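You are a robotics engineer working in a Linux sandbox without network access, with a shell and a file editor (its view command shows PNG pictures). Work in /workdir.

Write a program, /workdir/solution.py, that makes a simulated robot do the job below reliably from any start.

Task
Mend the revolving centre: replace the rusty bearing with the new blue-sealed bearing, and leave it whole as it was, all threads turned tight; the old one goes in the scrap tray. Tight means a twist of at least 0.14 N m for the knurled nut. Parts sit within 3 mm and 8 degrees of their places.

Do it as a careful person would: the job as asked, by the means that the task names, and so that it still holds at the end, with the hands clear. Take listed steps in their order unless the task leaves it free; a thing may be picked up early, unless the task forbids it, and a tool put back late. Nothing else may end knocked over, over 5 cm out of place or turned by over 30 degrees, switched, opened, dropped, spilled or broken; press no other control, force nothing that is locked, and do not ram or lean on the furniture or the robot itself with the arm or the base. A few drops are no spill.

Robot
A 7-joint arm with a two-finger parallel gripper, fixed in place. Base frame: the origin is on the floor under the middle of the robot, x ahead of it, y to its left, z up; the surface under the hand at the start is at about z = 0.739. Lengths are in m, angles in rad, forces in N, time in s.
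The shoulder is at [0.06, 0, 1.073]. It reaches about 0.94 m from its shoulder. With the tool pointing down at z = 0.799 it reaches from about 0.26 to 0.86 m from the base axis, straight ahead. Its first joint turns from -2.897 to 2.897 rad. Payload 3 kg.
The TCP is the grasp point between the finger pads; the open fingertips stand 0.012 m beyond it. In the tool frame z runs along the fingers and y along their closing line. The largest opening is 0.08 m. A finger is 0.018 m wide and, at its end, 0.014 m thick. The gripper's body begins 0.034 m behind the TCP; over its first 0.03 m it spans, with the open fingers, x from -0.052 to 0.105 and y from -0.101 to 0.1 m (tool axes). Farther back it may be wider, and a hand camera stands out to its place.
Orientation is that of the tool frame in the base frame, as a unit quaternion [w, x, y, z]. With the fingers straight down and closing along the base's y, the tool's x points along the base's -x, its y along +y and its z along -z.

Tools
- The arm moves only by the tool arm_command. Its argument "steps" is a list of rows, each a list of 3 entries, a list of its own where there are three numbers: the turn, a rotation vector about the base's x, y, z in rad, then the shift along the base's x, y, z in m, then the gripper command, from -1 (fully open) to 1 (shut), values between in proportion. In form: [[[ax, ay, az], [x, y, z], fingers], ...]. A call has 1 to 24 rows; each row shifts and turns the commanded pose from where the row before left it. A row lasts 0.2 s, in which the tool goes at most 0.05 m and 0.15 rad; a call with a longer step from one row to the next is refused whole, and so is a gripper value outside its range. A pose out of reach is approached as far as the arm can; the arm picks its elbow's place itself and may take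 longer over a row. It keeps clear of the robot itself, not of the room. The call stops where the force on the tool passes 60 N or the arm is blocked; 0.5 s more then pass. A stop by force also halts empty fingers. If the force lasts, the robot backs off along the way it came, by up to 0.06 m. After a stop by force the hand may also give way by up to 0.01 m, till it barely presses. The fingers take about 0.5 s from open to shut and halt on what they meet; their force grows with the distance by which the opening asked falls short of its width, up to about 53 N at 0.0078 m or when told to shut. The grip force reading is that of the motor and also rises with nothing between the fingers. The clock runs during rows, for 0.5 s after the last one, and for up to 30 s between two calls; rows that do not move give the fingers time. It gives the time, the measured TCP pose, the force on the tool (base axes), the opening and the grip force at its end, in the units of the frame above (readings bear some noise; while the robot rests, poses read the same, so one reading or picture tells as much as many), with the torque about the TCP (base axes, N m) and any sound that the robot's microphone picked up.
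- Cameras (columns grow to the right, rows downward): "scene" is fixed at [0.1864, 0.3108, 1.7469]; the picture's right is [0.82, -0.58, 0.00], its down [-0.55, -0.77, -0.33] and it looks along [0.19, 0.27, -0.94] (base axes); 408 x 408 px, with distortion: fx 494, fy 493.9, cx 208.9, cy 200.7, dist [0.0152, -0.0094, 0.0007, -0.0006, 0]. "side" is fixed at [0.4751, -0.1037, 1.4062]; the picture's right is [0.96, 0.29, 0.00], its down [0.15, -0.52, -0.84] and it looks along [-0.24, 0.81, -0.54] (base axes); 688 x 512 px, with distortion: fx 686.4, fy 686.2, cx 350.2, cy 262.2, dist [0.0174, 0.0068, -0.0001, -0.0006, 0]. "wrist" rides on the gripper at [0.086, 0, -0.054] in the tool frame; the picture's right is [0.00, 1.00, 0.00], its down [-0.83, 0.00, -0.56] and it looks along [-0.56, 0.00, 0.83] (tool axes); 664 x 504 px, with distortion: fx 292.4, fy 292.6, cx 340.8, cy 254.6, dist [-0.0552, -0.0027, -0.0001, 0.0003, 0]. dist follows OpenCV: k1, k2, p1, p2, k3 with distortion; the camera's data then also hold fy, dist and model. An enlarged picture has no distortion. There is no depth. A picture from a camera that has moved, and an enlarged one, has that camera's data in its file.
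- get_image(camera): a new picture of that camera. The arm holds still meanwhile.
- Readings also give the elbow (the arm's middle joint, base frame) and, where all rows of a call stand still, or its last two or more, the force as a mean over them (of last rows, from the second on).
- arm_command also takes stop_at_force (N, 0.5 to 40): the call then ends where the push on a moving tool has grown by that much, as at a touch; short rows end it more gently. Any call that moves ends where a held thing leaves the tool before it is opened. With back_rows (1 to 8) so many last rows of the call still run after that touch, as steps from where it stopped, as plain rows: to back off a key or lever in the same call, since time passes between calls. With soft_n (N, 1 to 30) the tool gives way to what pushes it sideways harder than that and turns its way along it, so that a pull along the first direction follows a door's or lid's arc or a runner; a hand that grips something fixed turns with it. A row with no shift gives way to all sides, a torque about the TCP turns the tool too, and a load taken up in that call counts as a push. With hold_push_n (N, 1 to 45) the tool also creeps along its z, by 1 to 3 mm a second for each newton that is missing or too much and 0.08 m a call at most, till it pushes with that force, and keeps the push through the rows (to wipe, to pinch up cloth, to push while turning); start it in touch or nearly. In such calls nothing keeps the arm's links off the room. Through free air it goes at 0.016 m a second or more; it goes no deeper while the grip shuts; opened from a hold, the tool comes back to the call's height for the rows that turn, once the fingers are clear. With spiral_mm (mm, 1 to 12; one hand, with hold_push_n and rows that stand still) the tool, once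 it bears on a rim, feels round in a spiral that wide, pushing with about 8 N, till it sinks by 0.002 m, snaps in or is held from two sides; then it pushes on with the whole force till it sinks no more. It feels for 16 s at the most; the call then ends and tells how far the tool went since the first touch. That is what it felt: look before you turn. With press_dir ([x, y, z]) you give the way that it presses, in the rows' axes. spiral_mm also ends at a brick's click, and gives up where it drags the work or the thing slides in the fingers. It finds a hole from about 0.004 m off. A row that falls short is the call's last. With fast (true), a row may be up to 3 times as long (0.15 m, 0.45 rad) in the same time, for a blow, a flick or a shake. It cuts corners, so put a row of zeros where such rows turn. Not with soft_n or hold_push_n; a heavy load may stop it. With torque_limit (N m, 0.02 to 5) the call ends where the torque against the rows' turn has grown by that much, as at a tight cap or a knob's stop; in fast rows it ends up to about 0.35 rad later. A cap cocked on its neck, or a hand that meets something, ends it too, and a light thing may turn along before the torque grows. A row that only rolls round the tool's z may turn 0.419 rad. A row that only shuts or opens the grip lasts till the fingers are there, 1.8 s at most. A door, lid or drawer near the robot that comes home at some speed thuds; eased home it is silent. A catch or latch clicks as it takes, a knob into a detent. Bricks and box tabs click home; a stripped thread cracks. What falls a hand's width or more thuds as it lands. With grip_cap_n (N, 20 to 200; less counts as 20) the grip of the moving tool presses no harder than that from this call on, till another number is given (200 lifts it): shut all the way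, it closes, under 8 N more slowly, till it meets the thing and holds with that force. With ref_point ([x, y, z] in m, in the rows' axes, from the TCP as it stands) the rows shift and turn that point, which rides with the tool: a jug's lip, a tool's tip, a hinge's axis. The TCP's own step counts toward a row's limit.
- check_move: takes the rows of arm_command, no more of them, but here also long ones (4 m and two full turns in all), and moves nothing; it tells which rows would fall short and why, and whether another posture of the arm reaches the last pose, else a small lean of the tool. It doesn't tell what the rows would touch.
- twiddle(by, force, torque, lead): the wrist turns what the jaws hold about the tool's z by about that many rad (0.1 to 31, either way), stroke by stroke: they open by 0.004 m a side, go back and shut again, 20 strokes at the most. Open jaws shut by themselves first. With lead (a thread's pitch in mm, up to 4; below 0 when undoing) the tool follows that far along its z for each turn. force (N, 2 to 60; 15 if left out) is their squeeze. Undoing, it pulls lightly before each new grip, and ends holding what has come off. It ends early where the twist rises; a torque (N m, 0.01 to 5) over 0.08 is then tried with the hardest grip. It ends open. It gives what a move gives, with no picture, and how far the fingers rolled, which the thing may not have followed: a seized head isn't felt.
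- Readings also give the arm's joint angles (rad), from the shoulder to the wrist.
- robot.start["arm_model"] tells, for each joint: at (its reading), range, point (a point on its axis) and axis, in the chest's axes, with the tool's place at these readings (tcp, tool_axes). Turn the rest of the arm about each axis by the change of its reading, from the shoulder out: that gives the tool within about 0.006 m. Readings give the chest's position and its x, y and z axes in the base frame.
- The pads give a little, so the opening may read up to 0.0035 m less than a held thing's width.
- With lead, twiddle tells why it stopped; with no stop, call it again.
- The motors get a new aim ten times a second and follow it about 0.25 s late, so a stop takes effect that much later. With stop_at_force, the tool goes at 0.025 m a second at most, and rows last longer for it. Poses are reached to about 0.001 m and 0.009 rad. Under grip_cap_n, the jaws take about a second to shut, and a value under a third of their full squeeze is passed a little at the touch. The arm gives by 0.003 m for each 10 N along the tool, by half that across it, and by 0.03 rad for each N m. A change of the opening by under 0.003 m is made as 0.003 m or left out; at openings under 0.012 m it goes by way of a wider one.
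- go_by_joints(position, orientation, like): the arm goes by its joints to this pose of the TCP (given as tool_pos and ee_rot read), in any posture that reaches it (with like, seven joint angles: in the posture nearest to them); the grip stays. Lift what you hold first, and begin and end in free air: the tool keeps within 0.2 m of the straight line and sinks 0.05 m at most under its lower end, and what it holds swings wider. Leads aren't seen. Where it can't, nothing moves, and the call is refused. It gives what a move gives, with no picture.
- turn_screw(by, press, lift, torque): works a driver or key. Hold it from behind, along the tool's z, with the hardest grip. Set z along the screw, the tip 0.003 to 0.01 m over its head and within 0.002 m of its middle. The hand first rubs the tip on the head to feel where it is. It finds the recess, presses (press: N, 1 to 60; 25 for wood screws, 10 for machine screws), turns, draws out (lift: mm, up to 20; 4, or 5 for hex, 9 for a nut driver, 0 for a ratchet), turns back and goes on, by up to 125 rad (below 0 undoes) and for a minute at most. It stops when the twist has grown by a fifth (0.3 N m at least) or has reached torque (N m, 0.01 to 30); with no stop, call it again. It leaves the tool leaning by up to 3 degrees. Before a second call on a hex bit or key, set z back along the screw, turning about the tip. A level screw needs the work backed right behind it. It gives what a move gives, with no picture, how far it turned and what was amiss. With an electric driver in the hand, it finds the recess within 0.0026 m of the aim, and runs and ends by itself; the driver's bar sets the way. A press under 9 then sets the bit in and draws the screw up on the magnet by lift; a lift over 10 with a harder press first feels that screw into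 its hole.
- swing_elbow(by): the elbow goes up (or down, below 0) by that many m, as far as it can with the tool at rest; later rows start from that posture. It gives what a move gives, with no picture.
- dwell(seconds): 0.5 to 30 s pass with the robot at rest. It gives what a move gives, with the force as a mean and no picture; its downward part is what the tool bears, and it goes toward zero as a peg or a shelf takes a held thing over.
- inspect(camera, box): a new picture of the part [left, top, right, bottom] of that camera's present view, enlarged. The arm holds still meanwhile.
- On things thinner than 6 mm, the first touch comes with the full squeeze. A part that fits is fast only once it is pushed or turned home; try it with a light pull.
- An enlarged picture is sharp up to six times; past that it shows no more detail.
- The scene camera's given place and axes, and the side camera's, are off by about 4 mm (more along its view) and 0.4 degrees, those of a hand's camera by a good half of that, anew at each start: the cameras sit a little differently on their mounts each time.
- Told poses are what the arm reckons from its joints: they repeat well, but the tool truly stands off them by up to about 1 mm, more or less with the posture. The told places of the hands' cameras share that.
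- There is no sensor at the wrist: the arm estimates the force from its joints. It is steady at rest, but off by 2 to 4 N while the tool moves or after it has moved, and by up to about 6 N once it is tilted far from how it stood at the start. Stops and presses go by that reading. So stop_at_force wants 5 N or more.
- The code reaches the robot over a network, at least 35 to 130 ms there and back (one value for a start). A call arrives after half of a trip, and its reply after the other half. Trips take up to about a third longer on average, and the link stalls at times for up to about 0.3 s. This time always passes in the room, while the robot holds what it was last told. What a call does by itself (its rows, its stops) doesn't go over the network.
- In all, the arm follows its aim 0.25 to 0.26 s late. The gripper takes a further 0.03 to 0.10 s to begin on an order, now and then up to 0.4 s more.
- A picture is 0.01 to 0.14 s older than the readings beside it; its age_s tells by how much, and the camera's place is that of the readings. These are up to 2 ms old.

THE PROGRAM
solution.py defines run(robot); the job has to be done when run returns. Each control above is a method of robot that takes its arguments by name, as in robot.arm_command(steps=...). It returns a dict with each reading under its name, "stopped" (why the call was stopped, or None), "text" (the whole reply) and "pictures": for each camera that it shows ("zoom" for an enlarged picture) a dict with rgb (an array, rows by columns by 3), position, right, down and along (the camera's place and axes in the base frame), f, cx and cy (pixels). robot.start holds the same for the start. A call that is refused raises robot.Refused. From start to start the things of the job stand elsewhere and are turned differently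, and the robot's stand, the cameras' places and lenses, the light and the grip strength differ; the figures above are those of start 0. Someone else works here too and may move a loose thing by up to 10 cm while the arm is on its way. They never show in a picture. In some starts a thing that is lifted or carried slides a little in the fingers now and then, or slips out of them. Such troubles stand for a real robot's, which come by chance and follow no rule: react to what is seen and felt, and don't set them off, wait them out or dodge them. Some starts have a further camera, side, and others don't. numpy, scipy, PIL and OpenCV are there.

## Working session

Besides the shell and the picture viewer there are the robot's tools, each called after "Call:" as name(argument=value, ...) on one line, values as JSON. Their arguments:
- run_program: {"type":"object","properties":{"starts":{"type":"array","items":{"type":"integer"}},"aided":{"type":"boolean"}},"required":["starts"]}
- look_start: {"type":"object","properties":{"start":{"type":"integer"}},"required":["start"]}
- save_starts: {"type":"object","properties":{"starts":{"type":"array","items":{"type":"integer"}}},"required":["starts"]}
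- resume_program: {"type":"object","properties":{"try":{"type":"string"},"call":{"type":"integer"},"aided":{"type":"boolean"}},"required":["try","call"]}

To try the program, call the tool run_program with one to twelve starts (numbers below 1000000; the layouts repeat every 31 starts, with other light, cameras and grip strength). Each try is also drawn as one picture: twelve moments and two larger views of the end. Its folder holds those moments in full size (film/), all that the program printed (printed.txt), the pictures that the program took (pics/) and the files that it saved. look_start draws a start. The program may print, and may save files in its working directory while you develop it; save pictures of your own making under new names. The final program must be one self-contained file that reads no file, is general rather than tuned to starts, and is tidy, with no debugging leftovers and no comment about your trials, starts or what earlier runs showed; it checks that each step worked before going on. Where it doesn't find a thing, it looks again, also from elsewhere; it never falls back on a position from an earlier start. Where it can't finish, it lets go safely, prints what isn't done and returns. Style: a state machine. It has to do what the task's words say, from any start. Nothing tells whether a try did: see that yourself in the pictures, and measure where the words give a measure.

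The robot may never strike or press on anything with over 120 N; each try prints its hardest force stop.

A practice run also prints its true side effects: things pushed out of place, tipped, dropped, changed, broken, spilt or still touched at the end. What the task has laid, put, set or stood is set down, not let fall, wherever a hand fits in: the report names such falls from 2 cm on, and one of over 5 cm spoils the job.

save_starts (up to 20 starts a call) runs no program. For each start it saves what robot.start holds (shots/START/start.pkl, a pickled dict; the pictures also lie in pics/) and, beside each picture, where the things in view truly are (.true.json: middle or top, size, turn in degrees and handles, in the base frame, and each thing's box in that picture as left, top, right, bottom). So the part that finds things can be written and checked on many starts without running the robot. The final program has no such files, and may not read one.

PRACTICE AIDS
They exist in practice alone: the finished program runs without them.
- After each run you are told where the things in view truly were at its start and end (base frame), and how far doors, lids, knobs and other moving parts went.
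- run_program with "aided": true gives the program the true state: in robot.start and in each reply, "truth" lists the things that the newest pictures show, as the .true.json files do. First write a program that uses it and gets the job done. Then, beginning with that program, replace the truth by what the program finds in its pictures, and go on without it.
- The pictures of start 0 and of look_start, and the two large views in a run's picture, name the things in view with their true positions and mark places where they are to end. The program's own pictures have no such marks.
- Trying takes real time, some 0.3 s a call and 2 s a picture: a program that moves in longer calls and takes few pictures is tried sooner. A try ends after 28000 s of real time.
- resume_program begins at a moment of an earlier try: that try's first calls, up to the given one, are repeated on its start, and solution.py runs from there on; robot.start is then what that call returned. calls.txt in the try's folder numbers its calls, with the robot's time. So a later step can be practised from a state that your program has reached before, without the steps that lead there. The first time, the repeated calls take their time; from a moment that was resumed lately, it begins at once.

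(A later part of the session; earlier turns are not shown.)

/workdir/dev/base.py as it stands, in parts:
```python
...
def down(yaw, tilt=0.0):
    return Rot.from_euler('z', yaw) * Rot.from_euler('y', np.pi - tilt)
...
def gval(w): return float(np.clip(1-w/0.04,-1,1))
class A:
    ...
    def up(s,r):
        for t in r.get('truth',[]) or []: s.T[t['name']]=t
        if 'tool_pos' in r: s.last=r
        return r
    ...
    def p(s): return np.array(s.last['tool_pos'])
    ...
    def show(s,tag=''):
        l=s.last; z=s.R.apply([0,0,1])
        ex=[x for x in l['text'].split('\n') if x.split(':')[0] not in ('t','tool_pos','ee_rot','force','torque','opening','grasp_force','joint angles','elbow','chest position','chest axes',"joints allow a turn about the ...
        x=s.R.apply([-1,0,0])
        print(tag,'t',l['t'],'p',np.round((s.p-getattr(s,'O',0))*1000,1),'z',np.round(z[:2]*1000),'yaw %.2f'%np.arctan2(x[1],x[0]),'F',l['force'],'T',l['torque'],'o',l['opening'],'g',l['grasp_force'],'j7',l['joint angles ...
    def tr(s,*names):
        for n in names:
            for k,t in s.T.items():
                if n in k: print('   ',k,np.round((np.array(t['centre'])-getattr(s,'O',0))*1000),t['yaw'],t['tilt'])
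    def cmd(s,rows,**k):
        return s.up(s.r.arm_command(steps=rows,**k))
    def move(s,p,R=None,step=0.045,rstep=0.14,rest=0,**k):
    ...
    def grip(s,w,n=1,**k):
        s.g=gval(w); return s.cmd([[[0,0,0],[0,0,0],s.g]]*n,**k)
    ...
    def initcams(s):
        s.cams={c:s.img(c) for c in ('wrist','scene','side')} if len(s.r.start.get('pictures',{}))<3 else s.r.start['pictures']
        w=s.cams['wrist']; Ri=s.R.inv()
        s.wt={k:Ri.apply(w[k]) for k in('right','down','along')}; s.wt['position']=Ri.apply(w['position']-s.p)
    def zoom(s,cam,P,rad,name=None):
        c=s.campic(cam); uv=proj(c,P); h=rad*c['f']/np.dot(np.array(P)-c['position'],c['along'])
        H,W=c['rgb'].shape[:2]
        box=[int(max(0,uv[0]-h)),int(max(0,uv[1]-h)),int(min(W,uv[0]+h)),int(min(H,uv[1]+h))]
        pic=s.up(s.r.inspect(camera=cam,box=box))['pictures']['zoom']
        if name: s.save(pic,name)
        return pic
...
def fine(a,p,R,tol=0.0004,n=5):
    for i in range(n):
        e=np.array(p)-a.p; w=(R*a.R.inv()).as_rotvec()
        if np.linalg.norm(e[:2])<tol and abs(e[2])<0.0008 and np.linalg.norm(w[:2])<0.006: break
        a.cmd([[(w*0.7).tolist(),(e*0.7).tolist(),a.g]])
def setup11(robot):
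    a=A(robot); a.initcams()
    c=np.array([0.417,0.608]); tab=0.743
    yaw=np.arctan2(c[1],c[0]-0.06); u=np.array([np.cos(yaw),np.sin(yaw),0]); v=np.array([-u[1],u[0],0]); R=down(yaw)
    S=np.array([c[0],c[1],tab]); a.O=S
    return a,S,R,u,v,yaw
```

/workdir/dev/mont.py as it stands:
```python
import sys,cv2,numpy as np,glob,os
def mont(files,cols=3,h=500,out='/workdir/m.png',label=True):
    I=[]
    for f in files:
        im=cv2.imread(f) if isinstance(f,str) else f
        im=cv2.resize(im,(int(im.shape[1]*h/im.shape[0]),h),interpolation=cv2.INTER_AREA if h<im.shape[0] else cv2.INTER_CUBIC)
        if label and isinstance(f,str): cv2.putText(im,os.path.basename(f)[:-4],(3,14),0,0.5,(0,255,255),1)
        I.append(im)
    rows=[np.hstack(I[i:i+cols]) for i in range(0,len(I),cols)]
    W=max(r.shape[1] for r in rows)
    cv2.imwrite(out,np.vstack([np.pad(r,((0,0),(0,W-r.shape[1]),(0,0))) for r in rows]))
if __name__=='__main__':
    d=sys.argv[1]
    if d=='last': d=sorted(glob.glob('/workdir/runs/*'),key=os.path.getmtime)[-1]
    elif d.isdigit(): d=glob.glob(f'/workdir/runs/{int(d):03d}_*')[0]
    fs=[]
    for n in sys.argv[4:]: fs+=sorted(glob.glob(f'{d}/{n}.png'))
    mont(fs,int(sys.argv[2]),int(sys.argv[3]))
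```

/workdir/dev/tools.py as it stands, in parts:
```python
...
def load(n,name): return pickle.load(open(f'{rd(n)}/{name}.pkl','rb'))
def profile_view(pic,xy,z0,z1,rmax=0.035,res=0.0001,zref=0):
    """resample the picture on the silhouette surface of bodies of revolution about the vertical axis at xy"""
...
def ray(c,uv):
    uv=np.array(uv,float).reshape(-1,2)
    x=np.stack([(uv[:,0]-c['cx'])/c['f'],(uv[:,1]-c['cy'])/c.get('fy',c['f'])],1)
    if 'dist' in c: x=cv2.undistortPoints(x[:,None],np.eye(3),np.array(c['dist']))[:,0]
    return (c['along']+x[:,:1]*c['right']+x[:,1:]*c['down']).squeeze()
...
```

View /workdir/m.png

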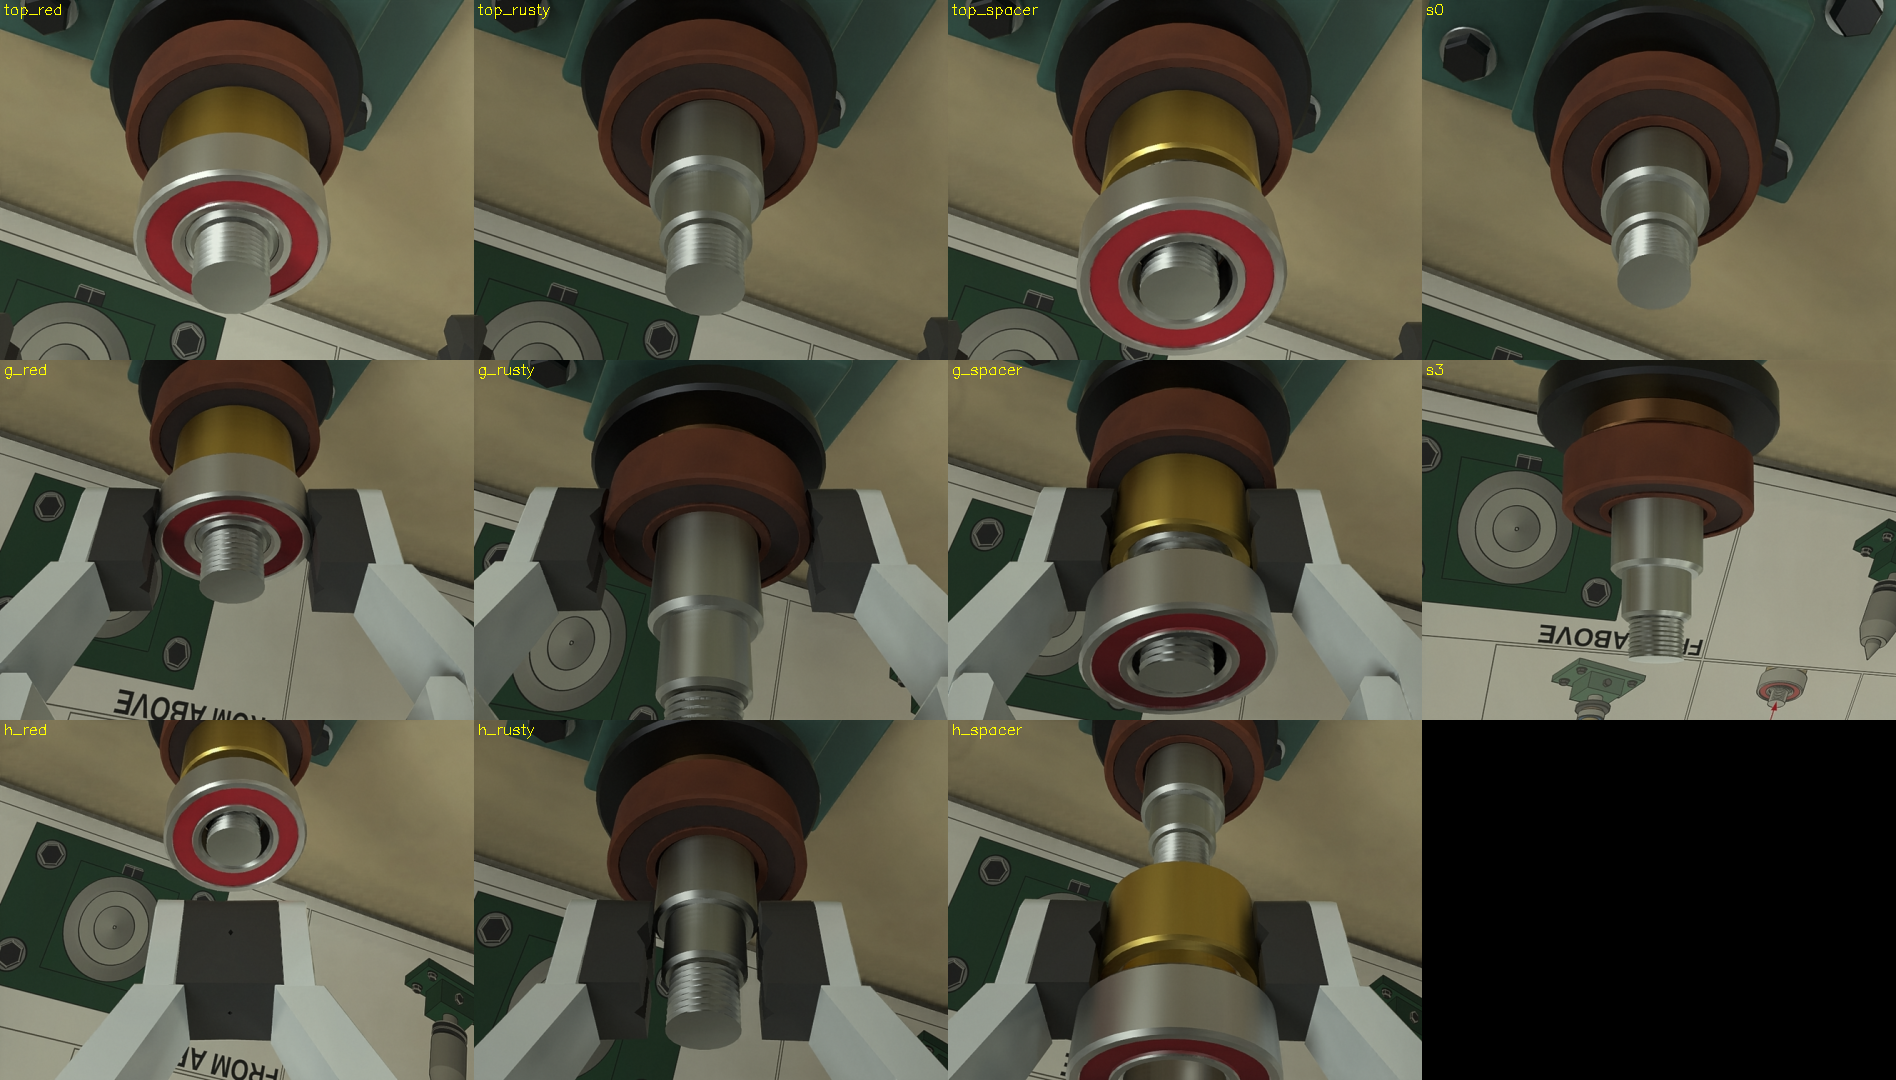

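```bash
cd /workdir && grep -E " (212.2|213.7|264.0|265.5) s" runs/009_start11/calls.txt; head -3 runs/009_start11/calls.txt
cat > dev/e6.py <<'EOF'
def run(robot):
    a,S,R,u,v,yaw=setup11(robot); a.g=1
    a.grip(0); a.show('grip')
    for i in range(18):
        F=np.array(a.last['force']); d=F*0.00008; d[2]=0.002
        a.cmd([[[0,0,0],d.tolist(),1]]); a.show('')
        if a.last['opening']<0.029: break
    a.zoom('wrist',a.p,0.035,'g'); a.tr('red')
EOF
cat dev/base.py dev/e6.py > solution.py
```

```text
54 212.2 s arm_command
55 213.7 s arm_command
105 264.0 s arm_command
106 265.5 s arm_command
1 2.4 s arm_command
2 2.5 s inspect
3 2.6 s inspect
```

Call:
resume_program(try="009_start11", call=54, aided=true)

```text
start 11: the program ran to its end; ended at 230 s after 23 calls; force stops 0; side effects: lc small is still touched; picture: runs/010_start11/film.png
truly, at the start (base frame, m): blue-sealed bearing middle [0.499, 0.538, 0.749], turned 89.0 degrees; centre head middle [0.417, 0.608, 0.85], turned -53.0 degrees; scrap top [0.631, 0.394, 0.749], turned -53.0 degrees
truly, at the end (base frame, m): blue-sealed bearing middle [0.499, 0.538, 0.749], turned 89.0 degrees; bearing spacer middle [0.417, 0.608, 0.83], turned -53.0 degrees; red-sealed bearing middle [0.417, 0.609, 0.879], turned -53.0 degrees; centre head middle [0.17, 0.58, 0.783], turned -52.0 degrees; knurled nut middle [0.342, 0.479, 0.749], turned -92.0 degrees; rusty bearing middle [0.417, 0.608, 0.816], turned -53.0 degrees; scrap top [0.631, 0.394, 0.749], turned -53.0 degrees; centre leaflet middle [0.541, 0.813, 0.876], turned -58.0 degrees; scrap tray middle [0.631, 0.394, 0.76], turned -53.0 degrees
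grip t 215.2 p [  0.1   0.6 104.2] z [-5. -3.] yaw 1.04 F [0.8, 0.3, 0.5] T [0.0, 0.06, -0.09] o 0.0311 g 42.2 j7 0.157 mean force: [0.91, 0.57, 0.55]
 t 216.0 p [  0.1   0.6 104.2] z [-5. -3.] yaw 1.04 F [1.3, 1.3, -4.4] T [0.01, 0.05, -0.1] o 0.0311 g 42.2 j7 0.157 
 t 216.8 p [  0.1   0.6 104.2] z [-7. -4.] yaw 1.04 F [1.4, 1.7, -9.9] T [0.05, 0.04, -0.07] o 0.0311 g 41.8 j7 0.157 
 t 217.6 p [  0.1   0.6 104.2] z [-8. -7.] yaw 1.04 F [-1.3, -1.1, -14.8] T [0.02, 0.09, -0.1] o 0.0311 g 42.5 j7 0.155 
 t 218.4 p [  0.1   0.6 104.5] z [-8. -7.] yaw 1.04 F [1.3, 2.0, -19.8] T [0.02, 0.04, -0.09] o 0.0311 g 41.7 j7 0.157 
 t 219.2 p [  0.3   0.6 107.1] z [-8. -7.] yaw 1.04 F [-0.2, -1.4, -22.8] T [0.08, 0.08, -0.15] o 0.0311 g 42.0 j7 0.155 
 t 219.9 p [  1.5   2.9 123.8] z [2. 8.] yaw 1.04 F [0.5, 0.6, 2.1] T [0.04, 0.06, -0.16] o 0.0311 g 41.9 j7 0.154 
 t 221.5 p [  0.3   0.8 118.4] z [-2. -1.] yaw 1.04 F [0.5, 1.7, 1.8] T [-0.12, 0.05, -0.02] o 0.0311 g 41.7 j7 0.154 
 t 222.3 p [  0.3   0.9 120.4] z [-2. -1.] yaw 1.04 F [0.0, 1.0, 0.3] T [0.0, 0.0, -0.05] o 0.0311 g 41.9 j7 0.154 
 t 223.1 p [  0.3   1.2 122.5] z [-2. -1.] yaw 1.04 F [0.7, 0.7, 0.3] T [-0.15, 0.02, -0.06] o 0.0311 g 42.6 j7 0.154 
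 t 223.8 p [  0.4   1.  124.6] z [-2. -1.] yaw 1.04 F [0.1, 0.1, -0.2] T [-0.01, -0.03, -0.18] o 0.0311 g 42.0 j7 0.154 
 t 224.6 p [  0.4   0.9 126.6] z [-2. -1.] yaw 1.04 F [-0.3, 0.4, 0.1] T [0.0, -0.06, -0.09] o 0.0311 g 42.0 j7 0.152 
 t 225.4 p [  0.7   0.8 128.9] z [-2. -1.] yaw 1.04 F [0.6, 0.9, -0.7] T [-0.05, 0.08, -0.03] o 0.0311 g 42.0 j7 0.152 
 t 226.2 p [  0.7   0.7 130.8] z [-2. -1.] yaw 1.04 F [0.1, 2.2, 0.0] T [-0.23, -0.02, -0.04] o 0.0311 g 42.1 j7 0.15 
 t 227.0 p [  0.6   0.7 132.7] z [-2. -1.] yaw 1.04 F [0.0, 1.3, -0.8] T [0.0, -0.06, -0.13] o 0.0311 g 41.7 j7 0.15 
 t 227.8 p [  0.7   0.7 134.7] z [-2. -1.] yaw 1.04 F [0.5, 0.9, -0.1] T [-0.04, 0.02, -0.13] o 0.0311 g 42.3 j7 0.15 
 t 228.6 p [ -0.1   1.6 136.4] z [-2. -1.] yaw 1.04 F [0.3, -0.3, -0.3] T [0.15, -0.1, -0.22] o 0.0311 g 41.9 j7 0.15 
 t 229.3 p [  0.2   1.6 138.2] z [-2. -1.] yaw 1.04 F [0.5, 0.2, -0.3] T [0.07, -0.04, -0.14] o 0.0311 g 41.8 j7 0.15 
 t 230.1 p [  0.3   1.5 140.4] z [-2. -1.] yaw 1.04 F [0.7, 0.6, -0.8] T [-0.01, -0.03, -0.16] o 0.0311 g 41.7 j7 0.15 
    red-sealed bearing [  0.   1. 136.] -53.0 1
```

```bash
cd /workdir && cat > /tmp/a.py <<'EOF'
import sys; sys.path.insert(0,'/workdir/dev')
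from tools import *
a=load(9,'s0')['pic']; b=load(9,'s3')['pic']
k=504/360
d1=ray(a,[(1654.5-1422)*k,281*k]); d2=ray(b,[(1657-1422)*k,(660.5-360)*k])
t=np.linalg.lstsq(np.stack([d1,-d2],1),b['position']-a['position'],rcond=None)[0]
P=a['position']+d1*t[0]; print(P,b['position']+d2*t[1])
P=b['position']+d2*t[1]
c=load(5,'s3')['pic']
xy=np.array([0.4172,0.6083])
mont([profile_view(b,xy,0.05,0.125,zref=0.743,res=0.0001,rmax=0.03),profile_view(c,xy,0.05,0.125,zref=0.743,res=0.0001,rmax=0.03)],2,750)
EOF
python3 /tmp/a.py
cat > dev/e7.py <<'EOF'
def pull(a,top,w):
    for i in range(60):
        F=np.array(a.last['force']); d=F*0.00008; d[2]=0.002
        a.cmd([[[0,0,0],d.tolist(),1]]); print(np.round((a.p-a.O)*1000,1),a.last['force'],a.last['opening'])
        if a.last['opening']<w-0.003 or a.p[2]>top: break
def run(robot):
    a,S,R,u,v,yaw=setup11(robot); a.g=1
    def park(Q,h):
        a.move(a.p*[1,1,0]+Z*(S[2]+0.16)); a.move(Q+Z*0.16,R); a.move(Q+Z*(h+0.006),R)
        a.move(Q+Z*(h-0.004),R,step=0.001,stop_at_force=6); a.show('down'); a.grip(0.06); a.move(Q+Z*0.16,R)
    park(S-u*0.15-v*0.08,0.013)
    for name,z,Q,h,w in(('spacer',0.094,S-u*0.15+v*0.08,0.015,0.028),('rusty',0.082,S-u*0.25,0.015,0.042)):
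        a.move(S+Z*0.16,R); a.move(S+Z*0.135,R); fine(a,S+Z*0.135,R)
        a.move(S+Z*z,R,step=0.01); fine(a,S+Z*z,R)
        if name=='rusty':
            a.move(S+Z*0.070,R,step=0.001,stop_at_force=5); a.show('palm'); a.move(a.p+Z*0.004); a.show()
        a.grip(0); a.show('grip')
        if name=='rusty': pull(a,S[2]+0.11,w)
        a.cmd([[[0,0,0],[0,0,(S[2]+0.135-a.p[2])/8],1]]*8,stop_at_force=10); a.show('off')
        park(Q,h)
EOF
cat dev/base.py dev/e7.py > solution.py; tail -1 runs/010_start11/calls.txt
```

```text
[0.4186 0.6089 0.8592] [0.4184 0.609  0.8592]
77 230.2 s inspect
```

View /workdir/m.png

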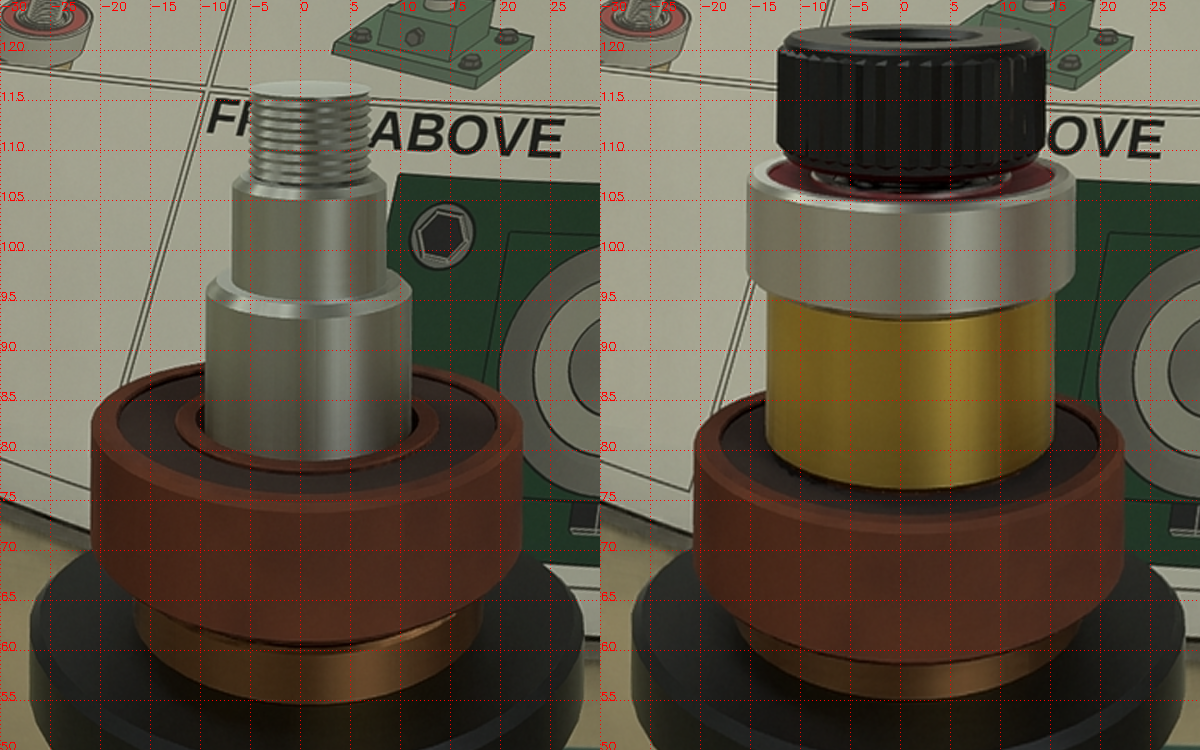

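Call:
resume_program(try="010_start11", call=77, aided=true)

```text
start 11: the program ran to its end; ended at 298 s after 58 calls; force stops 0; side effects: none; picture: runs/011_start11/film.png
truly, at the start (base frame, m): blue-sealed bearing middle [0.499, 0.538, 0.749], turned 89.0 degrees; centre head middle [0.417, 0.608, 0.85], turned -53.0 degrees; scrap top [0.631, 0.394, 0.749], turned -53.0 degrees
truly, at the end (base frame, m): thrust washer middle [0.417, 0.608, 0.807], turned -53.0 degrees; blue-sealed bearing middle [0.499, 0.538, 0.749], turned 89.0 degrees; bearing spacer middle [0.272, 0.52, 0.751], turned -53.0 degrees; red-sealed bearing middle [0.41, 0.438, 0.748], turned -53.0 degrees; centre head middle [0.169, 0.58, 0.783], turned -52.0 degrees; knurled nut middle [0.342, 0.479, 0.749], turned -92.0 degrees; rusty bearing middle [0.291, 0.394, 0.749], turned -53.0 degrees; scrap top [0.631, 0.394, 0.749], turned -53.0 degrees; scrap tray middle [0.631, 0.394, 0.76], turned -53.0 degrees
down t 237.2 p [  -6.8 -169.9   12.2] z [-2. -1.] yaw 1.04 F [0.2, -0.6, 0.9] T [0.06, -0.03, 0.04] o 0.0311 g 41.8 j7 0.087 stopped in row 11: FORCE
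grip t 247.5 p [ 0.1 -0.3 93.8] z [-2. -1.] yaw 1.04 F [-0.6, 1.3, 1.4] T [-0.09, -0.01, -0.05] o 0.0271 g 42.4 j7 0.166 mean force: [-0.52, 1.17, 1.36]
off t 249.8 p [ -0.6   0.2 135.7] z [-2. -1.] yaw 1.04 F [0.5, 0.9, -0.1] T [0.09, 0.05, -0.1] o 0.0271 g 42.3 j7 0.155 
down t 256.3 p [-145.3  -88.3   14.8] z [3. 2.] yaw 1.04 F [0.2, -0.7, 4.4] T [0.1, 0.07, -0.04] o 0.0271 g 42.2 j7 0.428 
palm t 269.8 p [ 0.   0.  79.2] z [2. 4.] yaw 1.04 F [-0.4, 0.9, 0.1] T [-0.11, -0.02, -0.05] o 0.06 g 0.0 j7 0.173 stopped in row 7: FORCE
 t 270.6 p [-0.4 -0.2 82.7] z [2. 4.] yaw 1.04 F [-0.4, 2.1, 0.6] T [-0.16, -0.11, -0.15] o 0.06 g 0.1 j7 0.173 
grip t 272.1 p [-0.3 -0.2 82.8] z [2. 4.] yaw 1.04 F [-0.7, 2.2, 0.4] T [-0.17, -0.12, -0.16] o 0.0412 g 42.4 j7 0.173 mean force: [-0.59, 2.1, 0.47]
[-0.3 -0.2 82.8] [0.0, 3.3, -4.4] 0.0412
[-0.3 -0.2 82.8] [0.3, 3.8, -9.2] 0.0412
[-0.3 -0.2 82.8] [0.5, 4.2, -14.8] 0.0412
[-0.3 -0.2 82.9] [-0.6, -0.5, -19.6] 0.0412
[-0.3 -0.2 82.9] [-0.3, -0.5, -24.1] 0.0412
[-0.2  0.1 84.6] [-0.2, -1.8, -25.9] 0.0412
[-0.2  0.  86.4] [-1.8, -0.8, -26.1] 0.0412
[-0.2 -0.1 89.7] [0.0, 0.6, -25.6] 0.0412
[-0.2 -0.3 91.2] [0.1, 0.2, -25.4] 0.0412
[-0.2  0.1 93.1] [0.8, 0.0, -26.5] 0.0412
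[-0.3 -0.1 95.1] [-0.3, -1.9, -25.8] 0.0412
[-0.1 -0.2 97. ] [1.4, 0.1, -24.3] 0.0412
[-0.1 -0.2 98.4] [-0.1, -1.4, -24.9] 0.0412
[ -0.1  -0.3 101.2] [0.6, 0.5, -26.4] 0.0412
[ -0.2  -0.4 102.8] [0.5, 1.0, -25.7] 0.0412
[ -0.2  -0.8 113.2] [0.5, 0.7, 1.0] 0.0412
off t 288.5 p [  0.   -0.3 136.6] z [2. 1.] yaw 1.04 F [0.6, -0.7, -0.2] T [0.09, 0.05, -0.19] o 0.0412 g 41.8 j7 0.157 
down t 295.2 p [-126.5 -214.7   16.1] z [3. 2.] yaw 1.04 F [0.0, 0.7, 0.3] T [0.05, -0.1, 0.0] o 0.0412 g 42.2 j7 0.335 stopped in row 8: FORCE
```

```bash
cd /workdir && cat > dev/e8.py <<'EOF'
def push(a,fmax,bottom):
    for i in range(60):
        F=np.array(a.last['force']); d=F*0.00008; d[2]=-0.003
        a.cmd([[[0,0,0],d.tolist(),a.g]]); print(np.round((a.p-a.O)*1000,1),a.last['force'],a.last.get('sound',''))
        if a.last['force'][2]>fmax or a.p[2]<bottom: break
    a.show()
def run(robot):
    a,S,R,u,v,yaw=setup11(robot); a.g=gval(0.06)
    def pick(P,R,h):
        P=np.array([P[0],P[1],S[2]])
        a.move(a.p*[1,1,0]+Z*(S[2]+0.17)); a.move(P+Z*0.17,R); a.move(P+Z*(h+0.02),R); fine(a,P+Z*(h+0.02),R); a.move(P+Z*h,R); fine(a,P+Z*h,R); a.grip(0); a.move(P+Z*0.17,R)
    for name,P,h,z,f in(('blue',[0.499,0.538],0.015,0.082,45),('spacer',[0.272,0.52],0.015,0.094,10),('red',[0.41,0.438],0.0135,0.1085,45),('nut',[0.342,0.479],0.015,0.12,4)):
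        pick(P,R if name!='blue' else down(yaw+1.2),h); a.move(S+Z*0.17,R); a.move(S+Z*0.135,R); fine(a,S+Z*0.135,R); a.zoom('wrist',a.p-Z*0.012,0.035,'h_'+name); a.tr(name)
        push(a,f,S[2]+z-0.005); a.zoom('wrist',a.p,0.035,'g_'+name); a.tr(name)
        F=np.array(a.last['force']); a.cmd([[[0,0,0],[0,0,F[2]*0.0004],1]]); a.show()
        if name!='nut': a.grip(0.06)
EOF
cat dev/base.py dev/e8.py > solution.py; tail -1 runs/011_start11/calls.txt
```

```text
135 297.6 s arm_command
```

Call:
resume_program(try="011_start11", call=135, aided=true)

```text
start 11: the program ran to its end; ended at 429 s after 153 calls; force stops 1, the hardest at 65 N; side effects: lc nut is still touched; picture: runs/012_start11/film.png
truly, at the start (base frame, m): blue-sealed bearing middle [0.499, 0.538, 0.749], turned 89.0 degrees; centre head middle [0.417, 0.608, 0.85], turned -53.0 degrees; scrap top [0.631, 0.394, 0.749], turned -53.0 degrees
truly, at the end (base frame, m): thrust washer middle [0.418, 0.608, 0.807], turned -53.0 degrees; blue-sealed bearing middle [0.418, 0.609, 0.816], turned 20.0 degrees; bearing spacer middle [0.418, 0.609, 0.83], turned -50.0 degrees; red-sealed bearing middle [0.418, 0.609, 0.843], turned -53.0 degrees; centre head middle [0.169, 0.58, 0.783], turned -52.0 degrees; knurled nut middle [0.417, 0.608, 0.86], turned -92.0 degrees; rusty bearing middle [0.291, 0.394, 0.749], turned -51.0 degrees; scrap top [0.631, 0.394, 0.749], turned -53.0 degrees; centre leaflet middle [0.541, 0.813, 0.876], turned -58.0 degrees; scrap tray middle [0.631, 0.394, 0.76], turned -53.0 degrees
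0.2 120. ] [0.3, 1.3, 0.9] 
[  0.3   0.3 116.9] [-0.9, 1.3, 1.2] 
[  0.6   0.2 114. ] [1.2, 1.2, 0.7] 
[  0.2   0.3 111.1] [0.2, 1.0, -0.7] 
[  0.2   0.3 108.3] [0.2, 1.2, 0.8] 
[  0.5   0.2 104.9] [0.2, -0.6, 0.1] 
[  0.5   0.3 102. ] [0.5, 0.1, 0.4] 
[ 0.3  0.2 99.2] [1.1, -1.3, 0.2] 
[ 0.5  0.3 97.1] [-0.4, -0.8, 2.2] 
[ 0.6  0.5 96.9] [-1.3, -3.1, 8.2] 
[ 0.6  0.5 96.9] [-2.9, -5.5, 13.4] 
 t 373.6 p [ 0.6  0.5 96.9] z [1. 3.] yaw 1.04 F [-2.9, -5.5, 13.4] T [0.02, 0.17, -0.08] o 0.0269 g 41.2 j7 0.157 
    bearing spacer [ 1.  1. 87.] -50.0 0
 t 374.5 p [ 0.6  0.5 96.9] z [1. 3.] yaw 1.04 F [-1.2, -2.2, 4.7] T [0.1, 0.02, -0.02] o 0.0269 g 41.6 j7 0.157 
    red-sealed bearing [  1.   0. 127.] -53.0 0
[  0.5   0.9 132. ] [-0.1, 2.5, 0.4] 
[  0.3   0.8 128.7] [0.3, 1.4, 0.1] 
[  0.5   0.8 126. ] [-0.1, 1.1, 0.7] 
[  0.6   0.9 123.1] [0.4, 0.9, 0.7] 
[  0.5   1.  119.8] [1.3, 0.6, 1.4] 
[  0.7   1.2 117.4] [0.5, 0.3, -0.2] 
[  0.4   0.7 116.3] [-1.7, -2.5, 4.2] 
[  0.7   0.6 114.6] [-1.9, -3.5, 8.0] 
[  0.7   0.6 114.5] [-2.8, -5.4, 12.2] 
[  0.3   0.5 112.6] [-1.1, -4.6, 14.1] 
[  0.3   0.5 112.4] [-1.6, -6.5, 18.7] 
[  0.4   0.5 110.7] [-0.2, -2.0, 20.3] 
[  0.5   0.4 108.1] [-1.0, -2.6, 21.3] 
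[  0.5   0.4 108. ] [-1.9, -4.9, 26.5] 
[  0.7   0.7 105.8] [-1.5, -4.4, 27.7] 
[  0.8   1.1 104.7] [-1.0, -2.4, 29.1] 
[  0.9   1.1 104.6] [-2.3, -4.9, 34.1] 
[  0.9   1.1 104.5] [-1.3, -4.5, 38.7] 
[ 0.9  1.4 99. ] [0.5, -0.7, 1.9] 
 t 409.1 p [ 0.9  1.4 99. ] z [ 4. 21.] yaw 1.04 F [0.5, -0.7, 1.9] T [0.16, 0.09, 0.11] o 0.0315 g 42.3 j7 0.162 stops so far: 1, the hardest at 65 N | stopped in row 1: the force on the tool passed its limit at 65 N (the readings are from after the stop); the commanded pose is now the measured one
    red-sealed bearing [  1.   1. 100.] -53.0 0
 t 410.0 p [ 0.9  1.4 99. ] z [ 4. 21.] yaw 1.04 F [0.4, -0.5, 1.9] T [0.16, 0.07, 0.08] o 0.0315 g 42.4 j7 0.162 stops so far: 1, the hardest at 65 N
    knurled nut [  0.  -1. 126.] -92.0 0
[  0.1  -0.3 132.4] [0.0, 1.0, 0.2] 
[ -0.1  -0.3 129.2] [0.0, -0.1, 0.0] 
[ -0.1  -0.5 126.5] [-1.0, -1.2, 1.6] 
[ -0.1  -0.5 126.5] [-1.9, -3.0, 7.7] 
 t 428.5 p [ -0.1  -0.5 126.5] z [2. 1.] yaw 1.04 F [-1.9, -3.0, 7.7] T [0.11, -0.01, -0.02] o 0.0246 g 42.0 j7 0.166 stops so far: 1, the hardest at 65 N
    knurled nut [  0.   0. 117.] -92.0 0
 t 429.4 p [ -0.1  -0.5 126.5] z [-1.  2.] yaw 1.04 F [-0.5, -0.8, 2.8] T [0.19, 0.03, -0.04] o 0.0246 g 42.7 j7 0.166 stops so far: 1, the hardest at 65 N
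```

```bash
cd /workdir && python3 dev/mont.py last 4 330 'h_*' 'g_*'; head -n 32 $(ls -dt runs/* | head -1)/printed.txt | cut -c1-150
```

```text
    blue-sealed bearing [  0.   1. 125.] 20.0 1
[ -0.4   0.3 132. ] [0.0, 1.4, 0.5] 
[ -0.5   0.2 128.5] [-0.7, -0.1, 0.1] 
[ -0.6   0.3 126.4] [-0.5, -0.3, 1.1] 
[ -0.5   0.1 122.9] [0.1, -0.6, 0.6] 
[ -0.4   0.1 119.6] [0.2, 0.0, 0.8] 
[ -0.4   0.1 116.8] [1.1, 0.1, 0.6] 
[ -0.5   0.2 114.1] [1.0, 0.7, 0.9] 
[ -0.3   0.2 110.7] [0.5, 1.1, 0.1] 
[  0.1  -0.1 108.1] [1.6, 0.2, 1.1] 
[  0.2   0.1 107.9] [0.2, -1.4, 5.7] 
[  0.    0.4 105.8] [-1.3, -1.9, 7.9] 
[  0.    0.4 105.8] [-0.7, -2.1, 12.9] 
[  0.2   0.4 103.8] [-0.7, -1.7, 15.2] 
[  0.2   0.4 103.7] [-1.8, -3.8, 20.0] 
[  0.2   0.3 101.9] [-2.1, -5.2, 21.7] 
[ 0.2  0.1 99.9] [-0.7, -3.7, 23.7] 
[ 0.1  0.4 97.5] [-0.6, -3.3, 23.8] 
[ 0.2  0.3 94.5] [-1.8, -3.8, 24.3] 
[ 0.   0.5 91.8] [-1.4, -2.7, 24.7] 
[ 0.3  0.3 88.7] [0.5, -2.7, 23.5] 
[ 0.1  0.4 86.2] [0.0, -2.5, 24.2] 
[ 0.   0.3 82.7] [0.7, -3.2, 23.7] 
[ 0.1  0.2 82.2] [-1.6, -3.5, 26.6] 
[ 0.2  0.7 79. ] [-1.2, -2.1, 27.5] 
[ 0.2  0.7 79. ] [-0.3, -1.9, 32.9] 
[ 0.2  0.7 79. ] [-3.1, -6.2, 36.8] 
[ 0.3  0.8 79. ] [-5.2, -6.8, 41.7] 
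[ 0.3  0.9 79. ] [-3.2, -5.3, 47.3] 
 t 338.1 p [ 0.3  0.9 79. ] z [ 8. 18.] yaw 1.04 F [-3.2, -5.3, 47.3] T [-0.2, -0.13, 0.02] o 0.0409 g 42.0 j7 0.157 
    blue-sealed bearing [ 1.  1. 73.] 20.0 0
 t 339.1 p [ 0.3  0.8 79. ] z [ 3. 18.] yaw 1.04 F [5.6, 10.4, 12.5] T [0.06, -0.32, 0.01] o 0.0409 g 42.0 j7 0.157 
```

View /workdir/m.png

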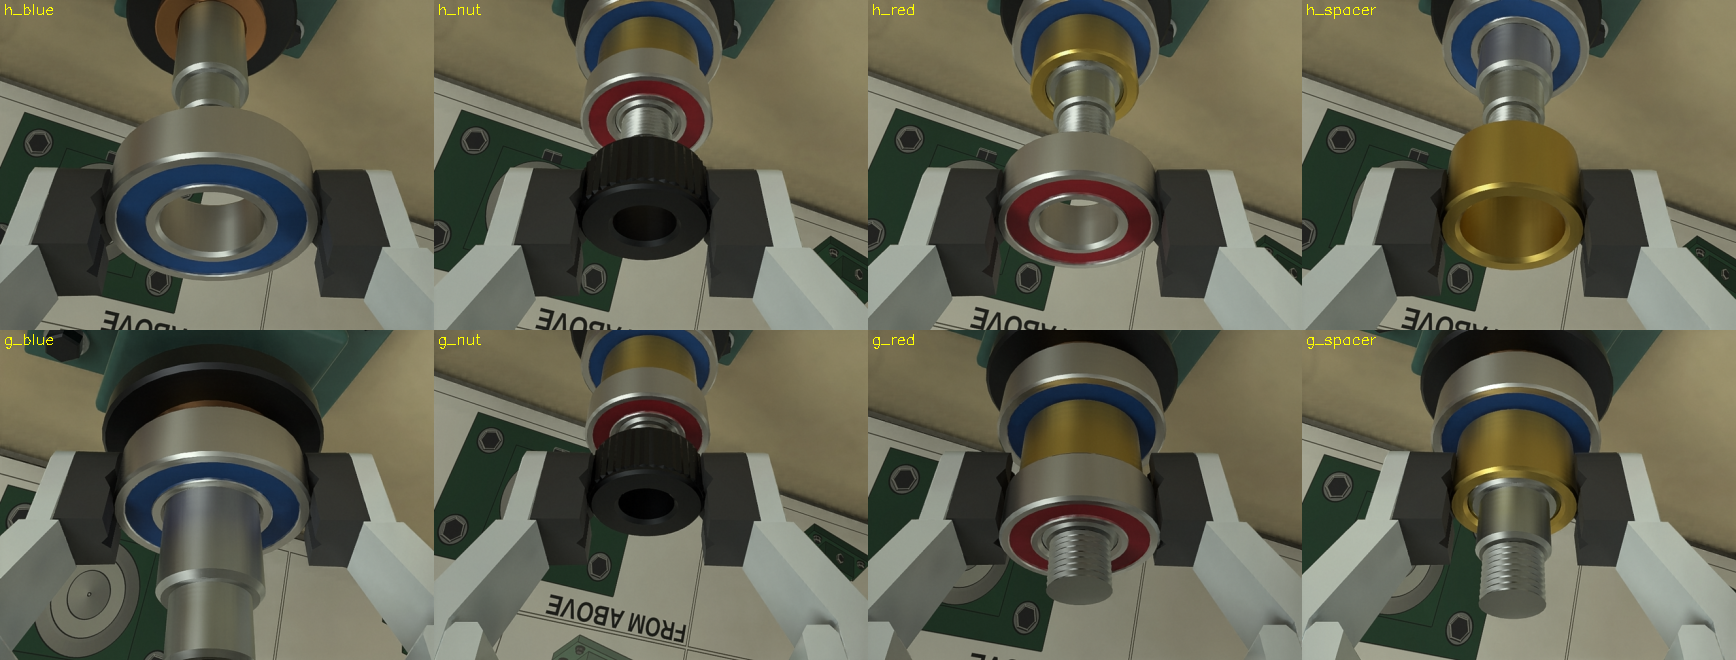

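```bash
cd /workdir && cat > dev/e9.py <<'EOF'
def run(robot):
    a,S,R,u,v,yaw=setup11(robot); a.g=1
    a.show()
    for i in range(3):
        r=a.up(robot.twiddle(by=15,lead=1.0,force=20,torque=0.25)); a.show('tw'); a.zoom('wrist',S+Z*0.11,0.03,f'n{i}'); a.tr('nut')
        if r['stopped']: break
    r=a.up(robot.twiddle(by=3,lead=1.0,force=20,torque=0.25)); a.show('tw'); a.zoom('wrist',S+Z*0.11,0.03,f'n{i}'); a.tr('nut')
    a.g=gval(0.04); a.move(S+Z*0.12,R); a.grip(0); a.show()
    for i in range(5):
        a.cmd([[[0,0,-0.02],[0,0,0],1]]+[[[0,0,0],[0,0,0],1]]*3); a.show()
    a.zoom('wrist',S+Z*0.11,0.03); a.tr('nut')
    a.grip(0.06)
EOF
cat dev/base.py dev/e9.py > solution.py; tail -1 runs/012_start11/calls.txt;  grep -E " (272.1|270.6) s" runs/011_start11/calls.txt
```

```text
288 429.4 s arm_command
111 270.6 s arm_command
112 272.1 s arm_command
```

Call:
resume_program(try="012_start11", call=288, aided=true)

```text
start 11: the program ran to its end; ended at 445 s after 16 calls; force stops 2, the hardest at 66 N; side effects: none; picture: runs/013_start11/film.png
truly, at the start (base frame, m): blue-sealed bearing middle [0.499, 0.538, 0.749], turned 89.0 degrees; centre head middle [0.417, 0.608, 0.85], turned -53.0 degrees; scrap top [0.631, 0.394, 0.749], turned -53.0 degrees
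truly, at the end (base frame, m): thrust washer middle [0.418, 0.608, 0.807], turned -53.0 degrees; blue-sealed bearing middle [0.512, 0.548, 0.749], turned 91.0 degrees; bearing spacer middle [0.273, 0.52, 0.751], turned -51.0 degrees; red-sealed bearing middle [0.41, 0.438, 0.748], turned -53.0 degrees; centre head middle [0.17, 0.58, 0.783], turned -52.0 degrees; knurled nut middle [0.342, 0.479, 0.749], turned -92.0 degrees; rusty bearing middle [0.291, 0.394, 0.749], turned -51.0 degrees; scrap top [0.631, 0.394, 0.749], turned -53.0 degrees; centre leaflet middle [0.541, 0.813, 0.876], turned -58.0 degrees; scrap tray middle [0.631, 0.394, 0.76], turned -53.0 degrees
 t 430.1 p [ -0.9   0.8 169.3] z [8. 2.] yaw 1.03 F [0.4, 0.7, 0.7] T [-0.04, -0.07, -0.15] o 0.0 g 29.2 j7 0.159 stops so far: 2, the hardest at 66 N
tw t 432.5 p [ -1.    0.8 169.1] z [8. 2.] yaw 1.03 F [0.4, 0.7, 0.6] T [-0.05, -0.07, -0.14] o 0.0 g 28.8 j7 0.159 mean force: [0.4, 0.68, 0.65] | stops so far: 2, the hardest at 66 N | fingers rolled: 0.0 | strokes: 0 | stopped: the jaws are shut, and hold nothing
    knurled nut [ -75. -129.    6.] -92.0 0
tw t 434.7 p [ -1.    0.8 169. ] z [8. 2.] yaw 1.03 F [0.4, 0.7, 0.6] T [-0.05, -0.1, -0.15] o 0.0 g 29.4 j7 0.159 mean force: [0.4, 0.69, 0.65] | stops so far: 2, the hardest at 66 N | fingers rolled: 0.0 | strokes: 0 | stopped: the jaws are shut, and hold nothing
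    knurled nut [ -75. -129.    6.] -92.0 0
 t 437.0 p [ -0.3  -0.1 120.5] z [ 5. -1.] yaw 1.04 F [1.2, 0.3, 1.5] T [0.14, 0.21, -0.1] o 0.011 g 41.8 j7 0.164 mean force: [1.78, 0.0, 1.19] | stops so far: 2, the hardest at 66 N
 t 438.5 p [ -0.3  -0.2 120.5] z [ 5. -1.] yaw 1.04 F [2.4, -0.2, 1.1] T [0.14, 0.04, 0.27] o 0.011 g 42.0 j7 0.169 mean force: [2.24, -0.11, 1.14] | stops so far: 2, the hardest at 66 N
 t 439.8 p [ -0.4  -0.2 120.5] z [ 5. -2.] yaw 1.01 F [2.1, -1.0, 0.5] T [0.14, 0.06, 0.16] o 0.011 g 41.5 j7 0.188 mean force: [2.11, -0.98, 0.55] | stops so far: 2, the hardest at 66 N
 t 441.2 p [ -0.4  -0.2 120.5] z [ 4. -3.] yaw 0.99 F [1.1, 0.0, 0.5] T [0.03, -0.01, 0.13] o 0.011 g 42.2 j7 0.209 mean force: [1.15, -0.06, 0.51] | stops so far: 2, the hardest at 66 N
 t 442.6 p [ -0.4  -0.2 120.5] z [ 4. -3.] yaw 0.97 F [1.4, 0.2, 1.6] T [-0.03, 0.07, 0.21] o 0.0108 g 42.7 j7 0.225 mean force: [1.41, 0.15, 1.49] | stops so far: 2, the hardest at 66 N
 t 444.0 p [ -0.4  -0.2 120.5] z [ 4. -3.] yaw 0.95 F [2.3, 0.7, 0.9] T [-0.06, 0.04, 0.28] o 0.0108 g 42.0 j7 0.248 mean force: [2.3, 0.7, 0.92] | stops so far: 2, the hardest at 66 N
    knurled nut [ -75. -129.    6.] -92.0 0
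```

```bash
cd /workdir && cat >> dev/base.py <<'EOF'
class X:
    def __init__(s,robot):
        a=s.a=A(robot); a.initcams(); s.r=robot
        h=a.T['centre head']; c=np.array(h['centre']); tab=h['foot_top_z'][0]-0.067
        s.yaw=np.arctan2(c[1],c[0]-0.06); s.u=np.array([np.cos(s.yaw),np.sin(s.yaw),0]); s.v=np.array([-s.u[1],s.u[0],0]); s.R=down(s.yaw)
        s.S=np.array([c[0],c[1],tab]); a.O=s.S
        s.spots={k:s.S-s.u*i+s.v*j for k,(i,j) in dict(head=(0.05,0.3),nut=(0.12,0.14),red=(0.19,0.14),spacer=(0.26,0.14),rusty=(0.2,0.22)).items()}
    def up(s,h=0.17): a=s.a; a.move(a.p*[1,1,0]+Z*(s.S[2]+h))
    def over(s,z):
        a=s.a; a.move(s.S+Z*max(0.17,z+0.04),s.R); a.move(s.S+Z*max(0.135,z+0.015),s.R); fine(a,s.S+Z*max(0.135,z+0.015),s.R); a.move(s.S+Z*z,s.R,step=0.01); fine(a,s.S+Z*z,s.R)
    def park(s,name,h,H=0.17):
        a=s.a; Q=s.spots[name]; s.up(H); a.move(Q+Z*H,s.R); a.move(Q+Z*(h+0.006),s.R)
        a.move(Q+Z*(h-0.008),s.R,step=0.001,stop_at_force=6); a.grip(0.06); a.move(Q+Z*0.17,s.R)
    def head_off(s):
        a=s.a; a.move(s.S+Z*0.25,s.R); s.over(0.1362); a.grip(0); a.cmd([[[0,0,0],[0,0,0.008],1]]*10); s.park('head',0.07,0.22)
    def tw(s,**k):
        r=s.a.up(s.r.twiddle(**k)); s.a.g=1 if r['grasp_force']>5 else gval(r['opening']); s.a.show('tw'); s.a.zoom('wrist',s.S+Z*0.11,0.03); s.a.tr('nut'); return r
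EOF
cat > dev/e10.py <<'EOF'
def run(robot):
    x=X(robot); a=x.a; x.head_off(); a.grip(0.045); x.over(0.120)
    x.tw(by=-31,lead=-1.0,force=30); x.tw(by=-15,lead=-1.0,force=30)
    a.move(a.p+Z*0.005); a.move(x.S+Z*0.135,x.R); fine(a,x.S+Z*0.135,x.R); a.move(x.S+Z*0.118,x.R,step=0.001,stop_at_force=5); a.show('on')
    for i in range(3):
        r=x.tw(by=20,lead=1.0,force=20,torque=0.25)
        if r['stopped'] or 'stopped' in r['text']: break
    print({k:v for k,v in r.items() if k not in('truth','text','chest axes','chest position','elbow')})
    x.tw(by=3,lead=1.0,force=20,torque=0.25)
    a.grip(0); 
    for i in range(8):
        a.cmd([[[0,0,0.004],[0,0,0],1]]+[[[0,0,0],[0,0,0],1]]*1); print(a.last['torque'],a.last['joint angles'][6])
    a.grip(0.06)
EOF
cat dev/base.py dev/e10.py > solution.py
```

```text
(no output)
```

Call:
run_program(starts=[11], aided=true)

```text
start 11: the program ran to its end; ended at 280 s after 48 calls; force stops 0; side effects: none; picture: runs/014_start11/film.png
truly, at the start (base frame, m): blue-sealed bearing middle [0.499, 0.538, 0.749], turned 89.0 degrees; centre head middle [0.417, 0.608, 0.85], turned -53.0 degrees; scrap top [0.631, 0.394, 0.749], turned -53.0 degrees
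truly, at the end (base frame, m): blue-sealed bearing middle [0.499, 0.538, 0.749], turned 89.0 degrees; bearing spacer middle [0.417, 0.608, 0.83], turned -53.0 degrees; red-sealed bearing middle [0.417, 0.609, 0.843], turned -55.0 degrees; centre head middle [0.192, 0.727, 0.77], turned -68.0 degrees; knurled nut middle [0.417, 0.608, 0.857], turned 142.0 degrees; rusty bearing middle [0.417, 0.608, 0.816], turned -53.0 degrees; scrap top [0.631, 0.394, 0.749], turned -53.0 degrees; centre leaflet middle [0.541, 0.813, 0.876], turned -58.0 degrees; scrap tray middle [0.631, 0.394, 0.76], turned -53.0 degrees
STOPPED t 15.2 p [-285.1  110.6   81.6] z [7. 8.] yaw 1.04 F [2.0, -0.7, 1.5] T [0.08, 0.08, -0.02] o 0.0 g 32.3 j7 0.429 stopped in row 4: the held thing left the tool; the commanded pose is now the measured one
tw t 91.7 p [  0.3   0.6 122.6] z [0. 8.] yaw -1.58 F [0.4, 1.7, 2.1] T [-0.13, -0.01, 0.01] o 0.0389 g 0.0 j7 -3.29 mean force: [0.34, 1.8, 2.05] | fingers rolled: -16.232 | strokes: 6
    knurled nut [  0.   0. 115.] 115.0 0
tw t 164.0 p [  0.1   0.4 126.4] z [-6.  8.] yaw -2.29 F [0.2, 1.0, 0.2] T [0.0, -0.09, -0.13] o 0.0386 g 0.1 j7 -2.618 mean force: [0.18, 1.04, 0.15] | fingers rolled: -14.992 | strokes: 6
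    knurled nut [  0.   0. 117.] -104.0 0
on t 178.2 p [  0.2  -0.6 117.4] z [-2.  3.] yaw 1.05 F [0.6, 0.6, 1.1] T [0.0, 0.03, 0.02] o 0.0386 g 0.1 j7 0.101 
tw t 244.2 p [  0.2   0.6 116.3] z [3. 1.] yaw -1.06 F [0.1, 0.6, 0.4] T [-0.03, 0.01, -0.03] o 0.04 g 0.0 j7 2.047 mean force: [0.03, 0.63, 0.67] | fingers rolled: 17.802 | strokes: 7
    knurled nut [  0.   0. 114.] -47.0 0
tw t 246.0 p [  0.2   0.8 117.1] z [1. 2.] yaw -1.06 F [1.7, 1.7, 0.0] T [-0.04, 0.14, -0.04] o 0.0253 g 16.5 j7 2.047 mean force: [-0.14, -0.39, 2.72] | fingers rolled: 0.0 | strokes: 0 | stopped: the grip shut on nothing
    knurled nut [  0.   0. 114.] -47.0 0
{'stopped': 'the grip shut on nothing', 't': 246.0, 'tool_pos': [0.4172, 0.6088, 0.8601], 'ee_rot': [0.0, 0.505, 0.863, 0.001], 'force': [1.7, 1.7, 0.0], 'mean force': [-0.14, -0.39, 2.72], 'torque': [-0.04, 0.14, -0.04], 'opening': 0.0253, 'grasp_force': 16.5, 'joint angles': [1.126, 0.731, -0.103, 1.55, 0.091, 0.862, 2.047], 'fingers rolled': 0.0, 'strokes': 0, 'pictures': {}}
tw t 269.4 p [  0.2   0.7 117. ] z [ 2. -1.] yaw -0.92 F [1.1, -0.1, 0.5] T [0.11, 0.02, -0.14] o 0.0391 g 0.0 j7 1.93 mean force: [1.19, -0.16, 0.51] | fingers rolled: 3.002 | strokes: 3
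    knurled nut [  0.   0. 114.] 140.0 0
[0.13, 0.04, -0.12] 1.93
[0.11, 0.12, -0.17] 1.923
[0.1, 0.13, -0.15] 1.923
[0.02, 0.19, -0.12] 1.916
[0.03, 0.22, -0.14] 1.916
[-0.02, 0.05, -0.08] 1.908
[-0.01, 0.08, -0.07] 1.908
[-0.02, 0.03, -0.12] 1.901
```

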